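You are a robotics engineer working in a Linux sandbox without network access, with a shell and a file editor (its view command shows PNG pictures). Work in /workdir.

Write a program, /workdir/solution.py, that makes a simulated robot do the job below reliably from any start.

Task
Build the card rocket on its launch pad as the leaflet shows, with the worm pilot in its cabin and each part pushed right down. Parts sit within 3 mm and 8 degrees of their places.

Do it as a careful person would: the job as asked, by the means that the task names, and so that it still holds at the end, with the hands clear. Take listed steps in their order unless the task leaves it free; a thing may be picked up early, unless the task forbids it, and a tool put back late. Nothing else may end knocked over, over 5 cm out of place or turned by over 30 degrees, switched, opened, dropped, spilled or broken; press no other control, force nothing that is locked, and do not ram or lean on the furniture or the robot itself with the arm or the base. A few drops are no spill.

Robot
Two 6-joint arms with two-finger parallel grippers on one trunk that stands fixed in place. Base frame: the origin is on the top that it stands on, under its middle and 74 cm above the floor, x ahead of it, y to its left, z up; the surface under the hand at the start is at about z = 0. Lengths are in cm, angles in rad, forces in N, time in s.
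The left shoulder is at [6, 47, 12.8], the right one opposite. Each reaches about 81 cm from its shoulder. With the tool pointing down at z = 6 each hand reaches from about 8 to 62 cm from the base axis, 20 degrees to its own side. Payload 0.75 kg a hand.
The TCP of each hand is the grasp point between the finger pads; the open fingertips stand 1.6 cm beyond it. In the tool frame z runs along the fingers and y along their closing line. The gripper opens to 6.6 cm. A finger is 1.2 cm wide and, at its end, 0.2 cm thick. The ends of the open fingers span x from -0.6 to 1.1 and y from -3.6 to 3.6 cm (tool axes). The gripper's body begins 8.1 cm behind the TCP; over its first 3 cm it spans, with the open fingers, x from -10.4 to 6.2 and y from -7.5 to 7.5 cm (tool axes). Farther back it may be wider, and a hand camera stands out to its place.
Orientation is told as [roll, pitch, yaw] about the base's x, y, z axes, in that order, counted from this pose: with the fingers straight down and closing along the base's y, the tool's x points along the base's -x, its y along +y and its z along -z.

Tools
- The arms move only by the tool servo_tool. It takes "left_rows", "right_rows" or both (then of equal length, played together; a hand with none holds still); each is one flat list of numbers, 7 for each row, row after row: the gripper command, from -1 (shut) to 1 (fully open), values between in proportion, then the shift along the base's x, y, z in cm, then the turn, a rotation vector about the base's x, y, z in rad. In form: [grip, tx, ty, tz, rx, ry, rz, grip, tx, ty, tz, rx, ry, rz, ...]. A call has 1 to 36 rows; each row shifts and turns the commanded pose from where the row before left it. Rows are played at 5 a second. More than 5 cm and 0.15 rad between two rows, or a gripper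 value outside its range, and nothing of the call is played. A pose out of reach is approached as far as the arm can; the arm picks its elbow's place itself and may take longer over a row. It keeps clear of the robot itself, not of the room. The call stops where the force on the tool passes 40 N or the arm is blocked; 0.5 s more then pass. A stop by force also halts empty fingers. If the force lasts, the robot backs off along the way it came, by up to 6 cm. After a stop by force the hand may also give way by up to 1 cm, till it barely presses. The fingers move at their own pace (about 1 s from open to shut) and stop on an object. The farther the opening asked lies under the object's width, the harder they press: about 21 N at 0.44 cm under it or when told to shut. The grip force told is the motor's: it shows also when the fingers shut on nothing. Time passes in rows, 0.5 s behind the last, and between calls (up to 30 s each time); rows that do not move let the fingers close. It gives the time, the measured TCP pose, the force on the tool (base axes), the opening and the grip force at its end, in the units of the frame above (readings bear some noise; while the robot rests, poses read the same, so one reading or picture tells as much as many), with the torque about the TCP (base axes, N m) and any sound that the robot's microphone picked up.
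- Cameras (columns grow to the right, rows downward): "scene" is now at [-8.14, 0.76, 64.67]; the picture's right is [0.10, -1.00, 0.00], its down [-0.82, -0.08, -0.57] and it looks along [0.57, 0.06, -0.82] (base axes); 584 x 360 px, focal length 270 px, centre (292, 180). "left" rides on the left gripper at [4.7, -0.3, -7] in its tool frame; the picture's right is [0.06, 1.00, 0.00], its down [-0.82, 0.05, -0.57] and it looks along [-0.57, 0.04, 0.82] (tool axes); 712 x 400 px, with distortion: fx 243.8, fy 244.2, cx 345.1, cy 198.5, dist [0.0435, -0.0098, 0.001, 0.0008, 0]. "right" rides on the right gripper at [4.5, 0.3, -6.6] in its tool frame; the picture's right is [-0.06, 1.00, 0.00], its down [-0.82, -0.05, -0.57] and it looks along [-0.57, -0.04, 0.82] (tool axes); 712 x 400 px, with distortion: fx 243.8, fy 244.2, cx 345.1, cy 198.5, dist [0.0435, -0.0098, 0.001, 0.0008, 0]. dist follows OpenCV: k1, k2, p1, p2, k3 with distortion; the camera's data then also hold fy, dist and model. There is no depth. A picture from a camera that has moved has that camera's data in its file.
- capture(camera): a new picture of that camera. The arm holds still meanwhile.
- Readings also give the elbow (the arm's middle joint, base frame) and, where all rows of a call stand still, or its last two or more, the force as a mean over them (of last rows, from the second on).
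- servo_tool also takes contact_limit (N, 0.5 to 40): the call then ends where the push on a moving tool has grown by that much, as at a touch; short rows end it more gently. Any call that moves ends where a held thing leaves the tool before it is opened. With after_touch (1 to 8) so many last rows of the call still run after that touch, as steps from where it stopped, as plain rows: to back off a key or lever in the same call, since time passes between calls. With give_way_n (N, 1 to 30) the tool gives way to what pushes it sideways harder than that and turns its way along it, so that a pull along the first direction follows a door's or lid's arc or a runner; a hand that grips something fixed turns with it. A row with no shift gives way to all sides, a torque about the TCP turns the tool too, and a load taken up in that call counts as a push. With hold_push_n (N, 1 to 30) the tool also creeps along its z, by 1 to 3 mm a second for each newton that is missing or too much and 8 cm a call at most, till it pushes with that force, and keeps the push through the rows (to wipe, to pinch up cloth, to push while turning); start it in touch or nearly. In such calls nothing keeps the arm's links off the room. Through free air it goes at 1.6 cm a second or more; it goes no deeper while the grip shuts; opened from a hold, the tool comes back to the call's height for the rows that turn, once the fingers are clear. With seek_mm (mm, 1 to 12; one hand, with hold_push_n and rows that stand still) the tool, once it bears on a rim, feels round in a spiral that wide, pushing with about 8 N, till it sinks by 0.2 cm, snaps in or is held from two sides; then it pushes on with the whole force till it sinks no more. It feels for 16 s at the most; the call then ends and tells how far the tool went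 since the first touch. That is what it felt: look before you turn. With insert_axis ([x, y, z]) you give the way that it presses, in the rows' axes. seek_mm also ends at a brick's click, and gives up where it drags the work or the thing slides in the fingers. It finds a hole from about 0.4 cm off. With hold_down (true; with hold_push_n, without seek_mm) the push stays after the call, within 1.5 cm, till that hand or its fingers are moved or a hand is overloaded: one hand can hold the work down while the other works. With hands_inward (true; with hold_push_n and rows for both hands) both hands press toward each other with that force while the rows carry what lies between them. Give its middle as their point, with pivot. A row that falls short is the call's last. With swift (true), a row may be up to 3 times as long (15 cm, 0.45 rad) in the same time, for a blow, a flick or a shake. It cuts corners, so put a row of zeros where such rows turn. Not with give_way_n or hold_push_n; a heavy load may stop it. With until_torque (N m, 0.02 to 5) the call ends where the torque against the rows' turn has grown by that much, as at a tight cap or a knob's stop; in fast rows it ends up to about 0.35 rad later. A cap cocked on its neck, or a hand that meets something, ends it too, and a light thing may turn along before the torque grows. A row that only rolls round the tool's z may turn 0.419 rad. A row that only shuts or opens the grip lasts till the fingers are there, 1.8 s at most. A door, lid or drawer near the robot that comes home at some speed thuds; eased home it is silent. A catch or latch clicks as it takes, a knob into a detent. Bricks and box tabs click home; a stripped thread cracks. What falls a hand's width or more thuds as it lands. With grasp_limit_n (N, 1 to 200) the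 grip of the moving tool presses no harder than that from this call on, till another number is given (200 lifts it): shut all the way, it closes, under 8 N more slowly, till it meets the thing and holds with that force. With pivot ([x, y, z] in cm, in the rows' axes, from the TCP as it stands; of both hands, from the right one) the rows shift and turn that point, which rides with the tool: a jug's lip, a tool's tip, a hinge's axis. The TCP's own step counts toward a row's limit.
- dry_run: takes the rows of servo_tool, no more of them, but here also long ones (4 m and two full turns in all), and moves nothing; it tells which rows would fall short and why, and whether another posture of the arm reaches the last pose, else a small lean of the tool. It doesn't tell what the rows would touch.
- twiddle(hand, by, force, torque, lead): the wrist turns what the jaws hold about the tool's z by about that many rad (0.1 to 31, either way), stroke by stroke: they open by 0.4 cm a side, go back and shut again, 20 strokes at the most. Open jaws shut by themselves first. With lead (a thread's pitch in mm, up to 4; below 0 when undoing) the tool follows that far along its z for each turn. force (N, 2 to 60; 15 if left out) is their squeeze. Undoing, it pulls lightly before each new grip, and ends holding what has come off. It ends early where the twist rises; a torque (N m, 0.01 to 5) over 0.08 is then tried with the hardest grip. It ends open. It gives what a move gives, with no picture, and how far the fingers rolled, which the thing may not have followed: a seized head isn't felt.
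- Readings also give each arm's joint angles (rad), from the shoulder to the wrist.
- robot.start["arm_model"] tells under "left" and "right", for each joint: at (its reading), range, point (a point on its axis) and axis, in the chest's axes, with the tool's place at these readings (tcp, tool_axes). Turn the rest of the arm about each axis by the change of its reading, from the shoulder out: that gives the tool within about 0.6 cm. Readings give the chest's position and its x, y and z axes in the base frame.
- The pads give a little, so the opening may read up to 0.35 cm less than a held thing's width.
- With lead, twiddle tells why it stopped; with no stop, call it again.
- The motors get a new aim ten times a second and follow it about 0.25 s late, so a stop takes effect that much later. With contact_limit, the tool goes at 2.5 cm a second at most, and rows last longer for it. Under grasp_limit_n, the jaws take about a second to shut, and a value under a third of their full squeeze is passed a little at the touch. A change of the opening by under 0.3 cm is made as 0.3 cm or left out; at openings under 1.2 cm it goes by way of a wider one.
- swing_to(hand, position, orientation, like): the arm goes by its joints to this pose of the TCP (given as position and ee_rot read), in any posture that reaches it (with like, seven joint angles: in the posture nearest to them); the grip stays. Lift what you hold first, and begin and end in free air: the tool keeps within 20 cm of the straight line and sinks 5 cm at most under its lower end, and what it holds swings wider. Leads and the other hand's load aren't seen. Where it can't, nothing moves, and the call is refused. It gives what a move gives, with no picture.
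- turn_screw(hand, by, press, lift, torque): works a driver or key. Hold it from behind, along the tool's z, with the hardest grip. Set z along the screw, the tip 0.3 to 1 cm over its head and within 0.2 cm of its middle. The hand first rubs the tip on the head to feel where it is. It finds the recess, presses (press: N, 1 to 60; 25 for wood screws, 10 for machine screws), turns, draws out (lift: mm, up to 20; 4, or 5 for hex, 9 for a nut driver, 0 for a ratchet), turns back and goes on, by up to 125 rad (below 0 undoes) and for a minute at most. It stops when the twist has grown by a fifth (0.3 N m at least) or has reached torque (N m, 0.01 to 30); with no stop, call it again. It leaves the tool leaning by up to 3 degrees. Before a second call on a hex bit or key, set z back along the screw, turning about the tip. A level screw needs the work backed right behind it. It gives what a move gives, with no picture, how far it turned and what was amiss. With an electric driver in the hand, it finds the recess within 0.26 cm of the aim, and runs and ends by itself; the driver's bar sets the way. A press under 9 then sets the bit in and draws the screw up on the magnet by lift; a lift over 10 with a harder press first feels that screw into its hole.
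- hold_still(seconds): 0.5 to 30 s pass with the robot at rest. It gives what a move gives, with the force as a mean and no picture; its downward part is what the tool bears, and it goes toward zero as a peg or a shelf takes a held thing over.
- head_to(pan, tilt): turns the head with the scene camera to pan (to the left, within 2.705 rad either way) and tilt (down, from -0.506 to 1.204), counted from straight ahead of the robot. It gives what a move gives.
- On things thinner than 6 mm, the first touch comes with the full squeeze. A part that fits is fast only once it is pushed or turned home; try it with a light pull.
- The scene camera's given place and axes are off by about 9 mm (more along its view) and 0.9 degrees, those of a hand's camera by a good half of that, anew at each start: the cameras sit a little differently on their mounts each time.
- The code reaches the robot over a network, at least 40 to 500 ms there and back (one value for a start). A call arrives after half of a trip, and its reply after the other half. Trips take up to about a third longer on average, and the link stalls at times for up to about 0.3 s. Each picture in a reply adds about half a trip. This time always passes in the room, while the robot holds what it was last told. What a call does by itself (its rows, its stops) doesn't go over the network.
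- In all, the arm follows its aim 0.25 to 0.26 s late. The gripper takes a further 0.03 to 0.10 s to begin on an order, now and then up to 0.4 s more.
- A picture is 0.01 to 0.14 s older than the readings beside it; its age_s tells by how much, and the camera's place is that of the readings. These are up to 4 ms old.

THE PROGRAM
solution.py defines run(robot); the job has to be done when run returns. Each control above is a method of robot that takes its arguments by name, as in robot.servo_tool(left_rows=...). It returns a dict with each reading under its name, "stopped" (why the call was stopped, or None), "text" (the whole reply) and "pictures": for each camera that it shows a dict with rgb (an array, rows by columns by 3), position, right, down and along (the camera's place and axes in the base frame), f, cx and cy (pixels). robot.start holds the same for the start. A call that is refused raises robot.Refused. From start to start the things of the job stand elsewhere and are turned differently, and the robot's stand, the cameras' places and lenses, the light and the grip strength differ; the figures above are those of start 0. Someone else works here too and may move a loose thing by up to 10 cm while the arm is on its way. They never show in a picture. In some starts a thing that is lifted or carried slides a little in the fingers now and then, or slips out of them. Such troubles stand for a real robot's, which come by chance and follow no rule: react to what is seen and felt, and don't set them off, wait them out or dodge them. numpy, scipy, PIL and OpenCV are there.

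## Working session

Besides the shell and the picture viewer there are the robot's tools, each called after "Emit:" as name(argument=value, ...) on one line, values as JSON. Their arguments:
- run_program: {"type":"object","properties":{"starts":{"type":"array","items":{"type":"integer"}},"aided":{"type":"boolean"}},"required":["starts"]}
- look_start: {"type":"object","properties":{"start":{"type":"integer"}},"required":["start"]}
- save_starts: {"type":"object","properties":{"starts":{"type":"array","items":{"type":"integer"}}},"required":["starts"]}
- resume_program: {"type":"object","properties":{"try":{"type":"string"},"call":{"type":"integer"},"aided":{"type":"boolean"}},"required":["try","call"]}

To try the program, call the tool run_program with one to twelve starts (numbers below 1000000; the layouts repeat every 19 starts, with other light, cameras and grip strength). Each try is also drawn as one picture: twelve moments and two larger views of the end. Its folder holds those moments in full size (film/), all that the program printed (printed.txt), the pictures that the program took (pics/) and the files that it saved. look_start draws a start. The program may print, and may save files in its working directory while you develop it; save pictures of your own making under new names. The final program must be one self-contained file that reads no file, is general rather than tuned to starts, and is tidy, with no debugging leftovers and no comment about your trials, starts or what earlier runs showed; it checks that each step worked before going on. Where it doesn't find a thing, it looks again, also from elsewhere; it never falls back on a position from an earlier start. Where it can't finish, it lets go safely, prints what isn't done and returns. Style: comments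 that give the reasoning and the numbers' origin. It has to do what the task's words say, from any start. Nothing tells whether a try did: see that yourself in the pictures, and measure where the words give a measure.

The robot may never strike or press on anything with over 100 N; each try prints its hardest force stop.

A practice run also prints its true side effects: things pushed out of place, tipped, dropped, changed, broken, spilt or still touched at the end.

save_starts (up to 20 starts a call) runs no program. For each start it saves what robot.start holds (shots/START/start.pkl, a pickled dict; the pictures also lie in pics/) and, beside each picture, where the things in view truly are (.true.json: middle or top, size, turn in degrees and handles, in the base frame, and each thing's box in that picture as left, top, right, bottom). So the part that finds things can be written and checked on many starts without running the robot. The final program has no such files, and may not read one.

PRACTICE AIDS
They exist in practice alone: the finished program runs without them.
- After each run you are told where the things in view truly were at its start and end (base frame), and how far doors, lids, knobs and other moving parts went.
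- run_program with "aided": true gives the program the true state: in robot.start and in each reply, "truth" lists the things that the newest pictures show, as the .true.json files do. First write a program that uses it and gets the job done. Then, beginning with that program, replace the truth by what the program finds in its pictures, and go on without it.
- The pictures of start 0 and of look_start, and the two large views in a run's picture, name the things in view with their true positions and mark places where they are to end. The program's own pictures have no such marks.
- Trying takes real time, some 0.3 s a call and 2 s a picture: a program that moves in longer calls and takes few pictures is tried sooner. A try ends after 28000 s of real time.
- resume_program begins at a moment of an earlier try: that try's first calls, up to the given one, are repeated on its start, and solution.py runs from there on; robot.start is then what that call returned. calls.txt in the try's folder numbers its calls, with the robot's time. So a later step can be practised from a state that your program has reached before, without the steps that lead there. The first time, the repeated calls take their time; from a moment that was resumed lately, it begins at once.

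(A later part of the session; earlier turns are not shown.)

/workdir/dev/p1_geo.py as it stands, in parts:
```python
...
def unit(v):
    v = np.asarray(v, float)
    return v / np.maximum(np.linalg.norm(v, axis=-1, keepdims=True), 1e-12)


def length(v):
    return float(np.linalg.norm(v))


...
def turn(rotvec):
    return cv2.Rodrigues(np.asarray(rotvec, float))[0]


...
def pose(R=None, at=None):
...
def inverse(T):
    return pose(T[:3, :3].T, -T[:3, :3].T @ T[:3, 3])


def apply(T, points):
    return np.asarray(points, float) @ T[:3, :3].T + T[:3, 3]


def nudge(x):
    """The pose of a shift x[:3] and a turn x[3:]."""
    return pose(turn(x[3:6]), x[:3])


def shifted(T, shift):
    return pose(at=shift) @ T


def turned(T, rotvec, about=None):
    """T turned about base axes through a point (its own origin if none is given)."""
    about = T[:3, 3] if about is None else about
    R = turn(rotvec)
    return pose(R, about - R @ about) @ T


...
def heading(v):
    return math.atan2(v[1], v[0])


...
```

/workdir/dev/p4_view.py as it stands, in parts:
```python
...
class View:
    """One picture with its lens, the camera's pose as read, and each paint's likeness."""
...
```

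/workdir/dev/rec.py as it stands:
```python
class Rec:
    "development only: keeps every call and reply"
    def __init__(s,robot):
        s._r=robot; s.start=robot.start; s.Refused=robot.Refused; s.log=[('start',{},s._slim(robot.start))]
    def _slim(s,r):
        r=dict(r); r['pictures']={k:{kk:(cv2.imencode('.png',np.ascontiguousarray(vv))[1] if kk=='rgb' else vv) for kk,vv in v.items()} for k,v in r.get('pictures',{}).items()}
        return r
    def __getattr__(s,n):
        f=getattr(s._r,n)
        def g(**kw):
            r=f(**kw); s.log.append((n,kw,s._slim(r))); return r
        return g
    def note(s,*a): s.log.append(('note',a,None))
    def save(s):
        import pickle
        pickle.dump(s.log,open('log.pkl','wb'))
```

```bash
cd /workdir/dev; cat > p5_arm.py <<'EOF'
# ---------------------------------------------------------------- arms

DOWN = np.diag([-1.0, 1.0, -1.0])       # tool axes at roll = pitch = yaw = 0
JOINTS = [0, 1, 3, 4, 5, 6]             # the third of the seven readings is a dummy
FULL_OPENING = 6.6
# How far (rad) each joint trails its command while it moves: friction over stiffness.
TRAIL = np.array([0.002, 0.012, 0.008, 0.002, 0.003, 0.002])
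STIFFNESS = np.array([100., 140., 120., 20., 30., 20.])


def tool_pose(at, yaw, lean):
    """The tool pointing down, leant so that the fingers reach out along the yaw."""
    return pose(turn(yaw * Z) @ turn(-lean * Y) @ DOWN, at)


def between(A, B, share):
    g = gap(A, B) * share
    return pose(turn(g[3:]) @ A[:3, :3], A[:3, 3] + g[:3])


class Arm:
    """One arm, moved in true poses: the readings corrected by calibrated joint offsets."""

    def __init__(self, robot, side):
        self.robot, self.side = robot, side
        start = robot.start
        model = start["arm_model"][side]
        chest = pose(np.array(start["chest axes"]).T, start["chest position"])
        self.rest = np.array(model["at"])[JOINTS]
        self.limits = np.array(model["range"])[JOINTS]
        self.axes = unit(np.array(model["axis"])[JOINTS]) @ chest[:3, :3].T
        self.points = apply(chest, np.array(model["point"])[JOINTS])
        self.rest_tool = chest @ pose(
            Rotation.from_matrix(np.array(model["tool_axes"]).T).as_matrix(), model["tcp"])
        self.shoulder = self.points[1]
        self.offsets, self.mount_error = np.zeros(6), np.zeros(6)
        self.lag = np.zeros(6)          # command minus reading, per joint
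        self.grip = 1.0
        self.hear(start)
        view = View(start["pictures"][side])
        self.white = view.white
        self.given_mount = inverse(self.chain(self.joints)[0]) @ view.read

    def chain(self, joints):
        """The tool's pose, and the matrix that turns joint steps into its shift and turn."""
        T, axes, points = np.eye(4), [], []
        for axis, point, angle in zip(self.axes, self.points, joints - self.rest):
            axes.append(T[:3, :3] @ axis)
            points.append(apply(T, point))
            R = turn(axis * angle)
            T = T @ pose(R, point - R @ point)
        T = T @ self.rest_tool
        return T, np.vstack([np.cross(axes, T[:3, 3] - np.array(points)).T, np.transpose(axes)])

    def solve(self, T, joints):
        """The joint angles near the given ones that put the tool at T, or None."""
        for _ in range(25):
            here, slopes = self.chain(joints)
            miss = gap(here, T)
            if length(miss[:3]) < 1e-3 and length(miss[3:]) < 1e-4:
                return joints
            step = np.linalg.lstsq(slopes, miss, rcond=None)[0]
            joints = joints + step * min(1, 0.4 / np.abs(step).max())
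        return None

    def hear(self, reply):
        def reading(name):
            return np.array(reply[f"{self.side}_{name}"], float)
        T = pose(Rotation.from_euler("xyz", reading("ee_rot")).as_matrix() @ DOWN,
                 reading("position"))
        # The pose reads finer than the joint angles do.
        coarse = reading("joint angles")[JOINTS]
        fine = self.solve(T, coarse)
        self.joints = coarse if fine is None else fine
        self.opening, self.force = float(reading("opening")), reading("wrist_force")

    @property
    def tool(self):
        return self.chain(self.joints + self.offsets)[0]

    @property
    def mount(self):
        return self.given_mount @ nudge(self.mount_error)

    def play(self, commands, grips=None, **options):
        """Send the command through joint positions; returns why it stopped, or None."""
        last = self.joints + self.lag
        poses = [self.chain(q)[0] for q in [last] + commands]
        grips = [self.grip] * len(commands) if grips is None else grips
        rows = []
        for A, B, grip in zip(poses, poses[1:], grips):
            step = gap(A, B)
            count = math.ceil(max(length(step[:3]) / 4.9, length(step[3:]) / 0.148, 1))
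            rows += [[float(grip)] + (step / count).tolist()] * count
        for first in range(0, len(rows), 36):
            flat = [v for row in rows[first:first + 36] for v in row]
            reply = self.robot.servo_tool(**{f"{self.side}_rows": flat}, **options)
            self.hear(reply)
            if reply["stopped"]:
                break
        self.grip = grips[-1]
        self.lag = commands[-1] - self.joints
        self.reply = reply
        return reply["stopped"]

    def move(self, *goals, pace=3.0):
        """Go through true poses on straight lines, leading each joint by its trail."""
        T, q, lag, commands = self.tool, self.joints, np.clip(self.lag, -TRAIL, TRAIL), []
        self.lag = lag
        for goal in goals:
            step = gap(T, goal)
            count = math.ceil(max(length(step[:3]) / pace, length(step[3:]) / 0.11, 1))
            for k in range(1, count + 1):
                new = self.solve(between(T, goal, k / count), q + self.offsets) - self.offsets
                lag = lag + (np.sign(new - q) * TRAIL - lag) * np.minimum(np.abs(new - q) / 0.001, 1)
                q = new
                commands.append(q + lag)
            T = goal
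        return self.play(commands)

    def settle(self, goal, within=0.06, tries=6):
        for k in range(tries):
            miss = gap(self.tool, goal)
            if length(miss[:3]) < within and length(miss[3:]) < within / 8:
                return k
            self.move(goal)
        return tries

    def set_opening(self, width, **options):
        q = self.joints + self.lag
        self.play([q] * 2, [np.clip(2 * width / FULL_OPENING - 1, -1, 1)] * 2, **options)


EOF
cat > mk.sh <<'EOF'
#!/bin/bash
# mk.sh experiment.py : pieces + recorder + experiment -> solution.py
cd /workdir/dev; cat p[0-9]_*.py rec.py "$@" > ../solution.py; python3 -c "import ast;ast.parse(open('../solution.py').read())"
EOF
chmod +x mk.sh; cat > e1.py <<'EOF'
def run(robot):
    robot=Rec(robot); np.set_printoptions(precision=3,suppress=True,linewidth=200)
    out=open('out.txt','w')
    def P(*a): print(*a,file=out,flush=True)
    L,R=Arm(robot,'left'),Arm(robot,'right')
    pad=np.array([t for t in robot.start['truth'] if t['name']=='launch pad'][0]['centre']); 
    L.move(tool_pose([25,28,24],0,0)); R.move(tool_pose([25,-28,24],0,0))
    rng=np.random.default_rng(0)
    for A,lean in ((L,0.5),(R,0.15)):
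        az=heading(pad-A.shoulder)
        G=tool_pose([pad[0],pad[1],14],az,lean)
        A.move(G)
        for k in range(8):
            T=nudge(np.r_[rng.normal(size=3)*(1 if k%2 else .15),0,0,0])@turned(G,rng.normal(size=3)*0.02)
            for i in range(4):
                robot.note('aim',A.side,A.solve(T,A.joints),A.joints,A.lag)
                A.move(T); m=gap(A.tool,T); P(k,i,m[:3].round(2),np.degrees(m[3:]).round(1),((A.solve(T,A.joints)-A.joints)*1000).round(1),(A.lag*1000).round(0))
        A.set_opening(0)
        G=tool_pose([pad[0]+3.5,pad[1]+3.5,7.5],az,lean)
        A.move(G); A.settle(G)
        P('press')
        for z in (6.5,6,5.6,5.2,4.8):
            G[2,3]=z; A.move(G); P(A.tool[:3,3],A.force,(A.lag*1000).round(0))
        q=A.joints.copy(); J=A.chain(q)[1]
        for F in (0,3,6,9,12,15,18,12,6,0):
            c=q+(J[:3].T@(-F*Z)/100)/STIFFNESS
            robot.note('press',A.side,c)
            st=A.play([c,c]); P(F,A.tool[:3,3],gap(G,A.tool)[3:],A.force,(A.lag*1000).round(0),A.reply[A.side+'_torque'],st)
        A.move(shifted(G,10*Z)); A.move(tool_pose([25,28*np.sign(A.shoulder[1]),24],0,0))
    robot.save()
EOF
./mk.sh e1.py
```

```text
(no output)
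```

Emit:
run_program(starts=[0], aided=true)

```text
start 0: the program ran to its end; ended at 148 s after 118 calls; force stops 2, the hardest at 48 N; side effects: none; picture: runs/007_start0/film.png
truly, at the start (base frame, cm): launch pad middle [33.6, -0.2, 2.4], turned -89.0 degrees; fin card middle [20.0, 7.6, 3.6], turned -89.0 degrees; fin card middle [20.3, -8.4, 3.6], turned -89.0 degrees; slit tube middle [28.9, 25.3, 4.0], turned 72.0 degrees; cabin deck middle [43.2, -14.8, 2.7], turned -12.0 degrees; worm pilot middle [23.5, -16.3, 3.4], turned -116.0 degrees; cabin tube middle [37.4, 16.4, 4.1], turned 19.0 degrees; nose cone middle [32.4, -21.4, 4.2], turned -157.0 degrees; rocket project board middle [41.1, -0.1, 1.2], turned -89.0 degrees; rocket leaflet middle [57.0, 0.2, 14.2], turned -89.0 degrees
truly, at the end (base frame, cm): launch pad middle [33.6, -0.2, 2.4], turned -89.0 degrees; fin card middle [20.0, 7.6, 3.6], turned -89.0 degrees; fin card middle [20.3, -8.4, 3.6], turned -89.0 degrees; slit tube middle [28.9, 25.3, 4.0], turned 72.0 degrees; cabin deck middle [43.2, -14.8, 2.7], turned -12.0 degrees; worm pilot middle [23.5, -16.3, 3.4], turned -116.0 degrees; cabin tube middle [37.4, 16.4, 4.1], turned 19.0 degrees; nose cone middle [32.4, -21.4, 4.2], turned -157.0 degrees; rocket project board middle [41.1, -0.1, 1.2], turned -89.0 degrees; rocket leaflet middle [57.0, 0.2, 14.2], turned -89.0 degrees
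```

```bash
cd /workdir; cat $(ls -d runs/* | tail -1)/out.txt | tr -s ' '
```

```text
0 0 [-0.02 0.26 0.05] [ 0.1 -0.1 0.4] [-0.2 -7.5 9.6 -6.9 -0.6 8.9] [ 2. 5. 2. -9. 2. 11.]
0 1 [-0.05 0.11 0.23] [-0.3 0.1 0.4] [-0.2 -7.7 5.3 0. -1.2 7.7] [ 1. -20. 13. -2. -2. 10.]
0 2 [-0.06 -0.04 0.37] [-0.5 0.1 -0.1] [-0.7 -6.8 0.4 7.6 -1.3 -4. ] [ -0. -19. 8. 6. -4. -2.]
0 3 [0.13 0.08 0.19] [-0. -0.5 -0. ] [-0.5 -4. 1.3 -8.4 -1.9 0.9] [ -2. -16. 9. -6. -5. -1.]
1 0 [0.19 0.01 0.02] [-0.1 -0. -0.4] [ -5.4 2.5 -4.1 9.3 0.7 -17.2] [ -7. -9. 4. 11. -2. -19.]
1 1 [ 0.08 -0.01 -0.01] [ 0.1 -0. 0.3] [ 0.3 2.7 -4.3 -6.1 3.3 8.6] [ -2. 15. -12. -4. 4. 7.]
1 2 [ 0.06 -0. -0.05] [0.2 0.1 0.2] [-0.3 3.4 -4.8 -2.9 5.1 4. ] [ -1. 15. -13. -5. 8. 6.]
1 3 [-0.09 0.09 -0.38] [0.4 0.1 0. ] [ 1.7 2.4 7.6 -4.8 -4.3 4.2] [ 1. 14. -0. -7. -1. 6.]
2 0 [-0.35 -0.08 -0.32] [ 0.4 0.3 -0.3] [6.3 3.2 3.3 0. 1.4 1. ] [ 8. 15. -5. -2. 4. 3.]
2 1 [ 0.1 -0.03 -0.22] [-0.3 -0. 0. ] [ -2.3 2. 6.1 3.9 -13.3 -3. ] [ -0. 14. 14. 2. -10. -1.]
2 2 [ 0.04 0.07 -0.12] [ 0. 0.2 -0. ] [-2.5 0.7 2.3 4.8 -1.2 -4.7] [-5. 13. 10. 7. -4. -7.]
2 3 [ 0.09 0.07 -0.06] [0.1 0. 0. ] [-2.4 1. -0.2 1.2 1.1 -2.9] [-4. 13. 8. 3. -2. -5.]
3 0 [-0.04 0.02 0.05] [ 0.2 -0.1 0. ] [ 1.4 -0.7 -1.2 -3.7 3.9 2.8] [-1. 11. -9. -6. 7. 5.]
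3 1 [-0.09 -0.08 -0.09] [-0.2 0. -0. ] [ 1.7 -0.1 4.1 1.4 -7. 1.6] [ 4. -6. -4. -1. -4. 4.]
3 2 [-0.06 -0.12 0.03] [-0.3 -0. -0.1] [ 1.2 0. 0.1 3.1 -4.2 -1.8] [ 3. -7. 8. 5. -7. 0.]
3 3 [ 0.07 -0.02 0.13] [ 0.1 -0.2 0.2] [ 1.1 0.1 -4.2 -7.4 3.2 6.7] [ 3. -7. 4. -5. 0. 5.]
4 0 [ 0.05 0.08 -0.33] [ 0.5 0.6 -0. ] [-3.6 7.2 -4.1 8.1 9.3 -7.4] [ -2. 19. -12. 10. 6. -5.]
4 1 [ 0.12 0.16 -0. ] [ 0.3 -0.1 -0.1] [-2.7 -1. 0.4 -2.5 4.1 -4.3] [-5. 11. -8. -1. 7. -6.]
4 2 [ 0.17 -0.03 0.03] [-0.5 -0.4 0.4] [ -1.1 -2.4 6.6 -5. -15.8 7.4] [ -3. -14. 6. -7. -13. 5.]
4 3 [ 0.01 0.11 -0.08] [ 0.1 -0. 0.1] [-0.7 -1.7 5. -1.8 -1.8 1.3] [ -3. -14. 13. -4. -5. 3.]
5 0 [-0.21 0.02 -0.1 ] [ 0.5 0.2 -0.1] [ 3.9 1.2 -1.1 -2.6 8.6 2.2] [ 6. 13. -9. -5. 12. 4.]
5 1 [-0.04 0.06 0.05] [-0. 0.2 -0.1] [-1.3 -2.1 1.1 5.2 2.4 -5.1] [ 1. 10. -7. 3. 5. -3.]
5 2 [ 0.11 -0.11 0.22] [-0.7 -0.3 0.1] [ -1.6 -3.8 2.6 2.7 -12.4 -0.9] [ -4. -16. 11. 5. -9. -3.]
5 3 [ 0.12 -0.11 0.38] [-0.6 -0.2 0.1] [-1.8 -3.5 -4.3 3.1 -2.8 -1.5] [ -4. -16. 4. 5. -6. -4.]
6 0 [ 0.07 0. -0.21] [0.4 0.1 0.2] [-0.3 6.5 -5. -2.9 5.6 3.1] [ -2. 19. -13. -5. 9. 5.]
6 1 [-0.14 -0.04 -0.08] [ 0.1 0.2 -0.3] [ 1. 0.8 0.6 5.7 1.1 -5.6] [-1. 13. -7. 4. 4. -4.]
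6 2 [-0.03 -0.07 0.03] [-0.3 -0. -0.1] [ 0.4 -0.9 1.7 2.2 -5. -1. ] [ 2. 11. 3. 4. -2. -3.]
6 3 [ 0.06 -0.17 0.31] [-0.3 -0.3 -0. ] [ 1.3 -0.2 -8. -2.8 1.2 1.8] [ 3. -9. 0. -1. -2. -0.]
7 0 [ 0.21 -0.03 0.32] [-0.3 -0.1 0.2] [-3.5 -0.7 -8.4 2.2 4.2 -1.1] [ -6. -13. -16. 4. 1. -3.]
7 1 [-0.06 0.23 -0.2 ] [ 0.5 0.1 -0.1] [-0.7 -2.5 8.2 -2.2 1.5 -2.7] [ -3. -14. 0. -0. 5. -5.]
7 2 [-0.13 0.06 -0.17] [ 0.3 -0.1 -0.2] [ 2.9 -0.7 5.3 -5.2 -0.5 1.4] [ 1. -13. 13. -7. 2. -1.]
7 3 [-0.08 -0.1 0.04] [-0.1 -0.1 -0. ] [ 3. -0.6 0.3 -2.5 -2.7 3.1] [ 5. -13. 8. -5. -3. 5.]
press
[37.11 3.16 7.08] [-1. -1. 3.7] [-3. 21. 11. 1. -5. -3.]
[36.98 3.41 6.11] [ 0.6 -1.7 3.1] [-2. 18. 4. -0. -6. 3.]
[37.11 3.26 6.06] [-3.6 4.3 9.3] [-1. 21. 5. -5. -4. 7.]
[37.27 3.1 6.06] [-1.5 2.3 19. ] [ -1. 27. 6. 5. 10. -10.]
[37.27 3.09 6.04] [-2.5 3.7 22.3] [-1. 33. 9. -3. 7. 4.]
0 [37.28 3.09 6.06] [-0.021 -0.017 -0.007] [-4.3 6.1 7.8] [ 0. 0. 1. -1. -1. 7.] [-0.11, -0.09, 0.02] None
3 [37.28 3.08 6.05] [-0.021 -0.017 -0.007] [ 1.9 -2.2 13.9] [ 0. 11. 10. -3. 9. 7.] [0.14, 0.09, -0.05] None
6 [37.28 3.09 6.05] [-0.022 -0.016 -0.006] [ 9.1 -12.3 18.6] [ 1. 23. 19. -6. 19. 8.] [0.12, 0.07, -0.07] None
9 [37.26 3.1 6.04] [-0.023 -0.018 -0.005] [ 6.2 -10.6 22. ] [ 0. 36. 25. -6. 33. 7.] [-0.4, -0.21, 0.09] None
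12 [37.24 3.12 6.03] [-0.021 -0.018 -0.011] [ 9.5 -13.4 26.4] [ 1. 47. 34. -10. 40. 15.] [-0.33, -0.34, -0.02] None
15 [37.23 3.13 6.01] [-0.019 -0.016 -0.007] [ 10. -13.8 32.7] [-0. 58. 44. -7. 48. 6.] [-0.42, -0.35, 0.0] None
18 [37.37 3.22 6.14] [-0.022 -0.02 -0.007] [ 3.2 -3.2 1.1] [ 3. 73. 51. -10. 60. 11.] [0.13, 0.16, -0.01] stopped in row 2 (left hand): the force on the tool passed its limit at 48 N (the readings are from after the stop); the commanded pose is now the measured one
12 [37.94 2.48 7.12] [-0.049 -0.04 -0.004] [-0.8 2.7 -2. ] [ 3. 49. 58. -6. 50. 8.] [0.1, 0.14, 0.01] None
6 [38.64 1.35 8.54] [-0.099 -0.069 0.001] [ 0.8 -1.7 -2.3] [ 2. 27. 68. -13. 59. 9.] [0.14, 0.09, -0.03] None
0 [39.47 0.41 10.17] [-0.135 -0.103 -0. ] [-0.1 0.4 -4.4] [ 2. 4. 88. -5. 50. 9.] [0.18, 0.2, -0.02] None
0 0 [ 0.09 -0.1 0.05] [-0.1 -0. -0.3] [-1.7 -0.3 -1.5 -1.8 3.6 3.6] [ 0. 12. -9. -4. 7. 2.]
0 1 [ 0.02 -0.11 -0.22] [-0.1 0. -0.4] [-1. -3.3 12.8 -1. -8.6 5.3] [-3. 2. 5. -3. -6. 7.]
0 2 [-0.01 -0.04 -0.01] [ 0.1 0.1 -0.1] [-0.8 -2.1 3.8 1.7 -1.8 0.1] [ -3. -14. 12. -0. -5. 2.]
0 3 [-0.01 -0.02 0.03] [ 0.1 0.1 -0.1] [-0.7 -1.3 1. 1.6 0.1 0.2] [ -3. -13. 9. 4. -3. 2.]
1 0 [ 0.03 -0.17 0.96] [ 0.7 -0.7 0. ] [ -0.6 -22.1 7.3 -3.9 -2.2 -0.8] [ 1. -34. 15. -6. -5. 1.]
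1 1 [ 0. -0.02 -0.01] [-0. 0.1 0.1] [-0.6 -0.2 0.5 1. 0.5 -1.7] [ -1. -12. 9. -1. -2. -3.]
1 2 [ 0.02 0.02 -0.03] [-0. 0.1 0.1] [-0.6 1.8 -2.1 1. 1.2 -1.7] [ -2. -10. 6. 3. 1. -4.]
1 3 [ 0.04 -0.02 -0.05] [-0.1 -0. 0. ] [-0.5 1.6 -1.3 -1. 1.6 -1.2] [-3. 14. -9. 1. 5. -3.]
2 0 [-0.02 0.14 -1.03] [-1. 0.7 0.1] [ 0.6 24.2 -8.9 2.8 5.6 -0.6] [ -1. 36. -17. 5. 9. -3.]
2 1 [-0.07 0.03 -0.32] [-0.3 0.1 -0. ] [ 2. 4.4 2.6 -1.7 -2.2 2.5] [ 3. 16. -5. 0. 1. 0.]
2 2 [0.1 0.17 0.2 ] [ 0.3 -0.3 -0. ] [ 0.9 2.6 -10.5 -2.6 0.8 1.5] [ 3. 15. -3. -5. -2. 4.]
2 3 [0.07 0.06 0.4 ] [ 0.5 -0.5 -0.1] [ 0.4 -6.9 -0.4 -2.8 -4.8 3.1] [ 2. 5. -8. -5. -3. 5.]
3 0 [-0.17 0.15 0.49] [ 0.3 -0.5 0.1] [ 5.5 -4.9 -7. -4.5 3.5 3. ] [ 4. 7. -15. -6. 7. 1.]
3 1 [-0.39 0.09 -0.06] [0.2 0.2 0.1] [ 5.2 -9.5 19.1 4.3 -10.8 3.9] [ 7. -21. 11. 2. -8. 6.]
3 2 [ 0.06 -0.08 0.13] [0.4 0. 0.2] [-3.2 -9.2 12.6 4.4 -9.8 -5.5] [ -1. -21. 21. 6. -13. -4.]
3 3 [ 0.14 -0.03 0.75] [ 0.6 -0.2 -0.2] [ -3.1 -5.4 -14.6 1.8 9.8 0.2] [ -5. -17. -7. 4. 7. -2.]
4 0 [0.1 0.01 0.21] [ 0.4 -0.3 -0. ] [-1.3 -4.5 1.3 -0.7 -4.5 -0.3] [ 1. -16. 9. -3. -8. 2.]
4 1 [0.18 0.09 0.3 ] [ 0.3 -0.2 -0. ] [ -1.8 2.2 -13.4 -0.6 5.5 -1.1] [ -4. -10. -5. -3. 2. -1.]
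4 2 [0.05 0.03 0.12] [-0. -0. 0.] [-0.3 2.4 -8.2 -0.8 6.1 -0.5] [ -2. 14. -16. -3. 9. -3.]
4 3 [-0.03 -0. -0.08] [-0.2 0.1 0. ] [ 0.8 3.1 -3.2 -1. 4.4 0.6] [ -1. 15. -11. -3. 7. -1.]
5 0 [-0.05 0.1 -0.94] [-0.8 0.5 -0.4] [ 1.6 17.7 -1.6 0.2 -0.1 8.4] [ 4. 30. -10. 2. 3. 10.]
5 1 [-0.02 -0.03 -0. ] [0.1 0.1 0.3] [-1.2 -3.2 5.8 3.5 -3.9 -5.5] [ 1. 9. -2. 6. -1. -4.]
5 2 [-0.01 0.01 0.23] [0.2 0. 0.3] [-0.9 -2.7 -2.6 3.4 2. -5.4] [ -3. -15. 5. 5. -1. -7.]
5 3 [-0.03 -0.12 -0.3 ] [-0.1 0. 0.2] [ -0.4 -5.1 18.9 -0.4 -11.9 -4.2] [ -2. -17. 11. 2. -9. -6.]
6 0 [-0.01 -0.14 0.55] [ 0.6 -0.5 -0. ] [ -0.4 -18.2 14.2 -1.9 -10.1 0.2] [ -2. -30. 22. 0. -13. -2.]
6 1 [-0. 0.01 0.09] [-0.2 0.1 -0. ] [ 0.4 2.8 -8. -0.6 8.2 0.6] [-2. -9. -0. -3. 5. -1.]
6 2 [-0.04 -0.03 -0.24] [-0.4 0.2 -0. ] [ 0.7 4.5 -0.3 -0.8 2.9 0.9] [ 0. 16. -8. -3. 6. 2.]
6 3 [-0.01 -0.06 -0.28] [-0.3 0.1 -0.1] [ 0. 3.2 3.2 -1. -0.5 2.3] [ 2. 15. -5. -3. 3. 4.]
7 0 [ 0.03 -0.1 -0.5 ] [-0.8 0.4 0.1] [-1.1 11.3 -4.6 -0.7 8.5 -2.1] [ 1. 23. -13. -3. 11. -0.]
7 1 [-0.01 -0.16 0.05] [ 0.2 -0.1 0.1] [ -1.7 -10.7 17.6 1.3 -10.7 -2.9] [-4. 1. 10. -1. -8. -5.]
7 2 [-0.17 -0.06 0.15] [ 0.3 -0.1 0.1] [ 1.4 -12.2 17.1 1.9 -10.7 0.1] [ -1. -24. 25. 4. -14. -2.]
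7 3 [0. 0.05 0.78] [ 0.7 -0.5 -0. ] [ 0.8 -12.1 -3.4 -1.1 0.7 0.9] [ 3. -24. 5. 1. -2. -0.]
press
[37.05 3.23 6.38] [4.7 7.6 0.9] [ 2. 12. 5. -2. -3. 3.]
[37.07 3.27 6.14] [4.4 7.1 1.4] [ 1. 17. 3. -2. -1. 3.]
[37.07 3.26 5.75] [3.1 6.1 6.1] [ 0. 19. 0. 1. 1. -5.]
[37.08 3.28 5.74] [1.1 2. 9.4] [-3. 22. 7. 5. -7. -9.]
[37.12 3.39 5.76] [ 1.2 3.4 18.4] [-2. 30. 5. -1. -2. 1.]
0 [37.14 3.42 5.78] [ 0.016 -0.007 0.006] [3.5 4.7 7.3] [ 0. -1. 2. -1. -0. 4.] [-0.23, 0.23, -0.05] None
3 [37.13 3.41 5.77] [ 0.015 -0.006 0.006] [1.8 2.7 9.7] [ 0. 12. 11. -1. 2. 4.] [-0.26, 0.13, -0.02] None
6 [37.13 3.42 5.76] [ 0.016 -0.007 0.006] [ 5.8 9.1 17.7] [ 0. 25. 18. -1. 7. 4.] [-0.26, 0.22, -0.01] None
9 [37.12 3.42 5.76] [ 0.017 -0.008 0.006] [ 6.7 12.2 20.4] [-0. 40. 21. -1. 15. 4.] [-0.22, 0.19, 0.01] None
12 [37.12 3.42 5.75] [ 0.017 -0.008 0.006] [ 4.5 9.8 23.4] [-0. 52. 29. -1. 18. 4.] [-0.14, 0.12, -0.02] None
15 [37.07 3.41 5.78] [ 0.021 -0.009 0.005] [ 0.3 0.4 -0.4] [-0. 71. 27. -3. 30. 3.] [-0.07, 0.06, 0.02] stopped in row 2 (right hand): the force on the tool passed its limit at 40 N (the readings are from after the stop); the commanded pose is now the measured one
18 [37.06 3.4 5.77] [ 0.021 -0.009 0.005] [3.6 7.1 6.2] [-0. 84. 34. -3. 34. 3.] [0.03, -0.06, -0.03] None
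12 [37.14 3.55 5.82] [ 0.029 -0.012 0.007] [-1.1 -1.6 -1.7] [-0. 58. 19. -4. 35. 5.] [-0.15, 0.08, 0.0] None
6 [37.64 4.34 7.43] [ 0.064 -0.037 0.005] [-1.8 -2.9 -2.6] [-1. 35. 46. -1. 25. 2.] [0.0, 0.02, -0.01] None
0 [37.94 4.77 8.39] [ 0.091 -0.053 0.006] [ 1.4 2.3 -3.3] [-0. 17. 44. -1. 28. 4.] [-0.18, 0.12, 0.01] None
```

```bash
cd /workdir/dev; cat > e2.py <<'EOF'
def run(robot):
    robot=Rec(robot); np.set_printoptions(precision=3,suppress=True,linewidth=200)
    out=open('out.txt','w')
    def P(*a): print(*a,file=out,flush=True)
    L,R=Arm(robot,'left'),Arm(robot,'right')
    pad=np.array([t for t in robot.start['truth'] if t['name']=='launch pad'][0]['centre']); 
    L.move(tool_pose([25,28,24],0,0)); R.move(tool_pose([25,-28,24],0,0))
    A=R; az=heading(pad-A.shoulder)
    G=tool_pose([pad[0],pad[1],14],az,0.3)
    A.move(G); q0=A.joints.copy(); c=A.joints+A.lag
    def show(tag): P(tag,((A.joints-q0)*1000).round(1),A.force)
    for k in range(8): A.play([c]); show('zero')
    for k in range(3): A.hear(robot.hold_still(seconds=1)); A.lag=c-A.joints; show('hold')
    for k in range(3): A.play([c]*15); show('zero15')
    for j in (0,1,3):
        d=np.zeros(6)
        for s in [1]*6+[-1]*9+[1]*3:
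            d[j]+=s*0.004; A.play([c+d]); show('j%d %4.0f'%(j,d[j]*1000))
    robot.save()
EOF
./mk.sh e2.py
```

```text
(no output)
```

Emit:
run_program(starts=[0], aided=true)

```text
start 0: the program ran to its end; ended at 92 s after 71 calls; force stops 0; side effects: none; picture: runs/008_start0/film.png
truly, at the start (base frame, cm): launch pad middle [33.6, -0.2, 2.4], turned -89.0 degrees; fin card middle [20.0, 7.6, 3.6], turned -89.0 degrees; fin card middle [20.3, -8.4, 3.6], turned -89.0 degrees; slit tube middle [28.9, 25.3, 4.0], turned 72.0 degrees; cabin deck middle [43.2, -14.8, 2.7], turned -12.0 degrees; worm pilot middle [23.5, -16.3, 3.4], turned -116.0 degrees; cabin tube middle [37.4, 16.4, 4.1], turned 19.0 degrees; nose cone middle [32.4, -21.4, 4.2], turned -157.0 degrees; rocket project board middle [41.1, -0.1, 1.2], turned -89.0 degrees; rocket leaflet middle [57.0, 0.2, 14.2], turned -89.0 degrees
truly, at the end (base frame, cm): launch pad middle [33.6, -0.2, 2.4], turned -89.0 degrees; fin card middle [20.0, 7.6, 3.6], turned -89.0 degrees; fin card middle [20.3, -8.4, 3.6], turned -89.0 degrees; slit tube middle [28.9, 25.3, 4.0], turned 72.0 degrees; cabin deck middle [43.2, -14.8, 2.7], turned -12.0 degrees; worm pilot middle [23.5, -16.3, 3.4], turned -116.0 degrees; cabin tube middle [37.4, 16.4, 4.1], turned 19.0 degrees; nose cone middle [32.4, -21.4, 4.2], turned -157.0 degrees; rocket project board middle [41.1, -0.1, 1.2], turned -89.0 degrees; rocket leaflet middle [57.0, 0.2, 14.2], turned -89.0 degrees
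```

```bash
cd /workdir; cat $(ls -d runs/* | tail -1)/out.txt | tr -s ' '
```

```text
zero [ 0.4 0.6 -0.8 5.7 -3.6 -9.7] [-4.3 -7.8 -0.4]
zero [ 0.5 1.6 -2.9 5.6 -2.6 -9.6] [-3.9 -7.4 -0.9]
zero [ 0.5 2.1 -4. 5.6 -2. -9.6] [-3.8 -7.5 -1. ]
zero [ 0.6 3.4 -5.7 5.6 -2.7 -9.5] [-2.9 -5.4 0.3]
zero [ 0.7 4.2 -7.3 5.6 -1.8 -9.4] [-3.1 -5.3 -0.5]
zero [ 0.6 4.7 -8.1 5.6 -1.5 -9.5] [-3.8 -5. 0.2]
zero [ 0.5 5.2 -8.9 5.6 -1.2 -9.6] [-2.9 -5.1 -0.6]
zero [ 0.6 5.6 -9.5 5.6 -1. -9.4] [-2.4 -4.2 0.2]
hold [ -0.1 4.6 -7.1 8.1 -4.3 -11.2] [-2.7 -4.3 -0.1]
hold [ -0.2 5.2 -7.7 8.1 -4.3 -11.3] [-1.7 -3.3 0.4]
hold [ -0.1 5.5 -8. 8. -4.4 -11.2] [-1.4 -3.5 -0.1]
zero15 [ -0. 6.5 -8.6 8. -4.8 -11.1] [-1.6 -2. 1.2]
zero15 [ 0.1 6.4 -7.8 8. -5.5 -11. ] [-1.5 -2.3 1.2]
zero15 [ 0.3 8.3 -10.2 7.9 -3. -10.8] [-2.2 -4. -1.8]
j0 4 [ 2.1 9.2 -11.7 7.6 -2.4 -9.8] [-2.1 -3. -0.4]
j0 8 [ 7.7 8.9 -10.8 7.2 -3. -8.1] [-1.9 -3.8 -0.3]
j0 12 [ 13.6 9.2 -11. 4.4 -3.1 -5.1] [-1.3 -1.8 0.3]
j0 16 [ 13.8 9.7 -12.1 8. -2.4 -11.3] [-2.2 -4.4 -0.7]
j0 20 [ 18.4 10.5 -13.5 7.9 -1.9 -10.7] [-3.8 -7.1 -1. ]
j0 24 [ 23.2 10.6 -14.3 7.6 -1.2 -9.8] [-3.6 -4.7 -1.3]
j0 20 [ 22.9 10.5 -13.8 6.1 -3.6 -11.3] [3.3 3.3 3.6]
j0 16 [ 19.6 9.7 -11.2 5.2 -5.4 -11.2] [-0.3 0.6 -0.5]
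j0 12 [ 17.3 11.1 -14.1 6.3 -1.8 -11.9] [-1.2 -0.9 -0.8]
j0 8 [ 12.6 10.4 -12.3 5.9 -3. -10.6] [-0.5 -0.7 -0.5]
j0 4 [ 6.9 10.2 -11.6 8. -3.4 -11.2] [-0.1 -0.4 -0.7]
j0 0 [ 3. 10.5 -12.6 9.2 -0.7 -15.4] [ 0.3 0.9 -0.5]
j0 -4 [ 3. 10.6 -12.3 4.7 -1.1 -9.6] [-1.1 -0.9 -0.3]
j0 -8 [ -3.2 9.7 -14.4 4.4 4.9 -8.7] [-5.1 -8.4 -3.3]
j0 -12 [ -7.2 10.9 -16.2 5.8 5.4 -10.2] [-2.4 -2.4 -0.7]
j0 -8 [ -7.2 10.2 -15.1 5.8 4. -10.2] [-4. -6. -1.3]
j0 -4 [ -2.7 9.8 -15.2 6.3 3.5 -5.2] [-3.7 -5.3 -1.1]
j0 0 [ 3.4 10.8 -17.5 3.8 4.8 -3.1] [-0.5 -2.6 0. ]
j1 4 [ 3.2 10.7 -10. 5.3 -4.7 -5. ] [1.8 4.1 2.6]
j1 8 [ 3.5 11. -10.3 4.7 1.3 -6.3] [-4. -7.7 -1.5]
j1 12 [ 3.5 11. -10.3 4.7 1.3 -6.3] [-0.7 -2. 1. ]
j1 16 [ 3.9 15.8 -11.3 3.5 -0.4 -5.4] [-1.5 -2.5 1.6]
j1 20 [ 3.6 18.6 -11.2 4.6 -3.3 -6.2] [-1.7 -3.4 -0.1]
j1 24 [ 2.2 23.3 -10.4 6.7 -3.8 -6.5] [-0.7 -1.3 2.6]
j1 20 [ 1.4 23.2 -9.6 6.3 -4.6 -5.2] [-3.7 -5.1 -0.9]
j1 16 [ 1.3 24. -17.1 6.3 4.1 -5.1] [-5.1 -9.5 -2.3]
j1 12 [ 0.8 24.1 -17.4 7.9 3.4 -11.1] [0.3 0.4 0.8]
j1 8 [ 0.6 23.4 -13.6 8.1 -4.6 -11.5] [2.5 5.4 2.5]
j1 4 [ 0.5 23.2 -12.6 8.1 -5.5 -11.6] [ 1.2 1.6 -0.3]
j1 0 [ 0.6 23.3 -12.8 8.1 -3.4 -11.6] [ 1. 3.3 -0.1]
j1 -4 [ 0.9 24.1 -14.7 7.9 0.7 -11.1] [-0.8 -0.6 -2.2]
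j1 -8 [ 0.6 24. -15.3 8. 0.4 -11.4] [ 2.6 5. -0.4]
j1 -12 [ 0.6 23.8 -15.7 8. 1. -11.4] [ 2.4 4.9 -2. ]
j1 -8 [ 0.5 23.8 -16.8 8. 2.1 -11.6] [ 4.1 7. -0.1]
j1 -4 [ 0.6 22.1 -10.8 7.4 -4.2 -9.3] [5.3 9.2 1.1]
j1 0 [ 0.7 21.7 -10.2 7.4 -2.4 -9.1] [-0.1 -0.4 -1.5]
j3 4 [ 0.4 21.1 -9.7 8.1 -3.3 -11.8] [-1.4 -3.5 -3.7]
j3 8 [ 0.6 21.6 -11.5 8. -2. -11.5] [-1.2 -2.6 -3.2]
j3 12 [ 1.7 21.7 -13.1 17.2 0.6 -9.4] [-2. -3. -2.3]
j3 16 [ 1. 21.9 -14.4 19.6 1.7 -11.1] [ 0.8 0.6 -1. ]
j3 20 [ 1. 21.8 -14.6 19.6 2. -11.1] [1. 3.7 0.5]
j3 24 [ 0.9 21. -13.6 31.4 1.8 -11.2] [ 0.7 1.6 -1.9]
j3 20 [ 1.4 20.4 -13. 28.3 -4.2 -10.7] [3. 6.1 1.6]
j3 16 [ 1.3 20.1 -12.2 28.3 -4.7 -10.8] [2.9 5. 2.1]
j3 12 [ 1. 20.2 -12.2 17.5 -2.8 -10.2] [-2. -2.2 -3.3]
j3 8 [ 1.4 20.1 -12.4 16.2 -2.5 -9.3] [ 0.8 0.8 -1.1]
j3 4 [ 2.1 20. -12.7 7.8 -2.2 -7.1] [-1.8 -5.9 -3.4]
j3 0 [ 3. 20.4 -15.1 4.5 -0.3 -5.8] [-0.3 -1.1 -0.7]
j3 -4 [ 3. 20.4 -15.1 4.5 -0.3 -5.8] [1.4 3.3 0.2]
j3 -8 [ 2.4 20. -14.7 -2.9 0.7 -7.1] [2.3 3.5 0.5]
j3 -12 [ 2.2 19.7 -14.1 -2.9 0.5 -7.2] [ 0.1 -0.5 -1.1]
j3 -8 [ 2.2 20.1 -15.2 -2.9 1.1 -7.3] [-1.3 -2.1 -2.4]
j3 -4 [ 2.2 20.1 -15.5 -2.9 1.4 -7.3] [2.4 4. 1.4]
j3 0 [ 3.7 19. -15.2 1.6 1.2 -5.8] [-1. -2.2 -2.1]
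```

```bash
cd /workdir/dev; cat > e2.py <<'EOF'
def run(robot):
    robot=Rec(robot); np.set_printoptions(precision=3,suppress=True,linewidth=200)
    out=open('out.txt','w')
    def P(*a): print(*a,file=out,flush=True)
    L,R=Arm(robot,'left'),Arm(robot,'right')
    pad=np.array([t for t in robot.start['truth'] if t['name']=='launch pad'][0]['centre']); 
    L.move(tool_pose([25,28,24],0,0)); R.move(tool_pose([25,-28,24],0,0))
    A=R; az=heading(pad-A.shoulder)
    G=tool_pose([pad[0],pad[1],14],az,0.3)
    A.move(G); B=pose(turn(az*Z),G[:3,3])
    def go(rows,**kw):
        A.hear(robot.servo_tool(right_rows=[float(v) for r in rows for v in [1]+list(r)+[0]*(6-len(r))],**kw))
        g=gap(G,A.tool); return np.r_[B[:3,:3].T@g[:3]*10,B[:3,:3].T@g[3:]*1000]
    def stat(tag,D): D=np.array(D); P(tag,'mean',D.mean(0).round(1),'sd',D.std(0).round(2)); P('    tang',D[:,1].round(1),'rad',D[:,0].round(1))
    go([[0,0,0]]*30)
    for a in (0.0005,0.005,0.02,0.06):
        stat('tiny z %g'%a,[go([[0,0,a*(-1)**k]]) for k in range(12)])
    for n,kw in ((1,{}),(4,{}),(12,{}),(4,{'contact_limit':30})):
        D=[]
        for k in range(10):
            go([[0,0,3]]); D.append(go([[0,0,-3/n]]*n,**kw))
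        stat('down 3cm in %d %s'%(n,kw),D)
    D=[]
    for k in range(10):
        go([[0,0,3]]); D.append(go([[0,0,-1]]*3+[[0,0,0]]*5))
    stat('down 3cm +hold',D)
    D=[]
    for k in range(10):
        go([[0,0,3]]); D.append(go([[0,0,-1]]*3+[[0,0,.001],[0,0,-.001]]*8))
    stat('down 3cm +tiny',D)
    robot.save()
EOF
./mk.sh e2.py
```

```text
(no output)
```

Emit:
run_program(starts=[0], aided=true)

```text
start 0: the program ran to its end; ended at 286 s after 172 calls; force stops 0; side effects: none; picture: runs/009_start0/film.png
truly, at the start (base frame, cm): launch pad middle [33.6, -0.2, 2.4], turned -89.0 degrees; fin card middle [20.0, 7.6, 3.6], turned -89.0 degrees; fin card middle [20.3, -8.4, 3.6], turned -89.0 degrees; slit tube middle [28.9, 25.3, 4.0], turned 72.0 degrees; cabin deck middle [43.2, -14.8, 2.7], turned -12.0 degrees; worm pilot middle [23.5, -16.3, 3.4], turned -116.0 degrees; cabin tube middle [37.4, 16.4, 4.1], turned 19.0 degrees; nose cone middle [32.4, -21.4, 4.2], turned -157.0 degrees; rocket project board middle [41.1, -0.1, 1.2], turned -89.0 degrees; rocket leaflet middle [57.0, 0.2, 14.2], turned -89.0 degrees
truly, at the end (base frame, cm): launch pad middle [33.6, -0.2, 2.4], turned -89.0 degrees; fin card middle [20.0, 7.6, 3.6], turned -89.0 degrees; fin card middle [20.3, -8.4, 3.6], turned -89.0 degrees; slit tube middle [28.9, 25.3, 4.0], turned 72.0 degrees; cabin deck middle [43.2, -14.8, 2.7], turned -12.0 degrees; worm pilot middle [23.5, -16.3, 3.4], turned -116.0 degrees; cabin tube middle [37.4, 16.4, 4.1], turned 19.0 degrees; nose cone middle [32.4, -21.4, 4.2], turned -157.0 degrees; rocket project board middle [41.1, -0.1, 1.2], turned -89.0 degrees; rocket leaflet middle [57.0, 0.2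, 14.2], turned -89.0 degrees
```

```bash
cd /workdir; cat $(ls -d runs/* | tail -1)/out.txt | tr -s ' '
```

```text
tiny z 0.0005 mean [-1.5 0.1 -7.1 13.1 12.3 4.7] sd [0.23 0.07 0.3 0.71 0.74 0.59]
 tang [ 0.1 0.2 0.2 0.2 0.1 0. 0. -0. -0. 0. 0. 0.1] rad [-2. -1.9 -1.7 -1.6 -1.6 -1.5 -1.5 -1.4 -1.4 -1.3 -1.3 -1.2]
tiny z 0.005 mean [-1.2 0.2 -7.9 13.4 13.2 5.2] sd [0.06 0.15 0.1 0. 0.99 0.37]
 tang [0. 0. 0. 0.1 0.1 0.1 0.3 0.3 0.3 0.4 0.4 0.5] rad [-1.2 -1.3 -1.3 -1.2 -1.2 -1.1 -1.3 -1.2 -1.2 -1.1 -1.3 -1.2]
tiny z 0.02 mean [-1.2 1. -7.9 13.4 14.3 6. ] sd [0.09 0.22 0.12 0. 0.47 0. ]
 tang [0.5 0.6 0.9 1. 1.1 1.2 1.1 1.2 1.2 1.1 1.1 0.9] rad [-1.2 -1.2 -1.4 -1.2 -1.1 -1.2 -1.2 -1.2 -1.1 -1. -1.1 -1.1]
tiny z 0.06 mean [-1.1 0.7 -8.4 13.4 15. 6. ] sd [0.06 0.08 0.17 0. 0. 0. ]
 tang [0.8 0.7 0.8 0.7 0.7 0.7 0.7 0.6 0.6 0.6 0.5 0.6] rad [-1. -1.1 -1. -1. -1. -1. -1. -1.1 -1.1 -1.2 -1.1 -1. ]
down 3cm in 1 {} mean [-1.1 1.1 -6.8 13.4 16.4 7.2] sd [1.27 1.3 2.16 0.01 5.29 0.99]
 tang [-0.3 -0.1 -0. 0.4 0.8 1.1 0.6 4.1 2.2 2.2] rad [-2. -1. -1.3 -0.5 -0.4 -1.2 0.6 0.3 -1.2 -4.2]
down 3cm in 4 {} mean [-0.4 0.9 -5.2 13.4 12.1 5.8] sd [0.95 0.24 2.54 0.01 3.3 0.6 ]
 tang [1.2 0.3 0.9 1.1 1.1 0.9 0.9 0.7 0.7 0.9] rad [-0.8 0.4 -1.4 1. -1.6 -0.5 -1.6 0.3 1. -0.8]
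down 3cm in 12 {} mean [-0.3 0.9 -5.4 13.2 12. 7. ] sd [0.64 0.53 1.18 0.58 2.49 0.96]
 tang [ 1.3 1. 1.3 1.2 1.1 1.9 -0. 0.6 0.4 0.5] rad [-1. -1.4 -0.3 -0.7 0.1 0.5 -0.8 -0.5 0.2 0.6]
down 3cm in 4 {'contact_limit': 30} mean [-0.8 0.6 -6.3 13.4 13.5 7. ] sd [0.79 0.51 1.47 0.01 2.97 1. ]
 tang [ 0.6 0.6 0.2 -0.1 0.3 1.6 1.4 0.5 0.3 0.6] rad [ 0.1 -0.2 -0. -1.8 -2.2 -0.4 -0.7 -1.8 -0.4 -0.4]
down 3cm +hold mean [-0.4 0.6 -5.7 13.4 12.3 6.4] sd [0.6 0.65 1.24 0. 2.15 0.66]
 tang [0.2 0.5 0.2 0.4 0.3 0.3 0.4 0.4 2. 1.9] rad [-0.3 -0.6 -0.7 -1.3 -0.5 0.4 0.9 -0.3 -0.1 -1. ]
down 3cm +tiny mean [-1.4 1.1 -8.2 13.4 15.4 6.1] sd [0.91 0.35 1.79 0. 3.07 0.3 ]
 tang [1.5 1.3 1.4 1.1 0.6 0.6 0.7 1.5 1.4 1.2] rad [-2.6 -2.6 -1.8 -1.3 -1. -1.4 -0. -0.3 -2.4 -0.5]
```

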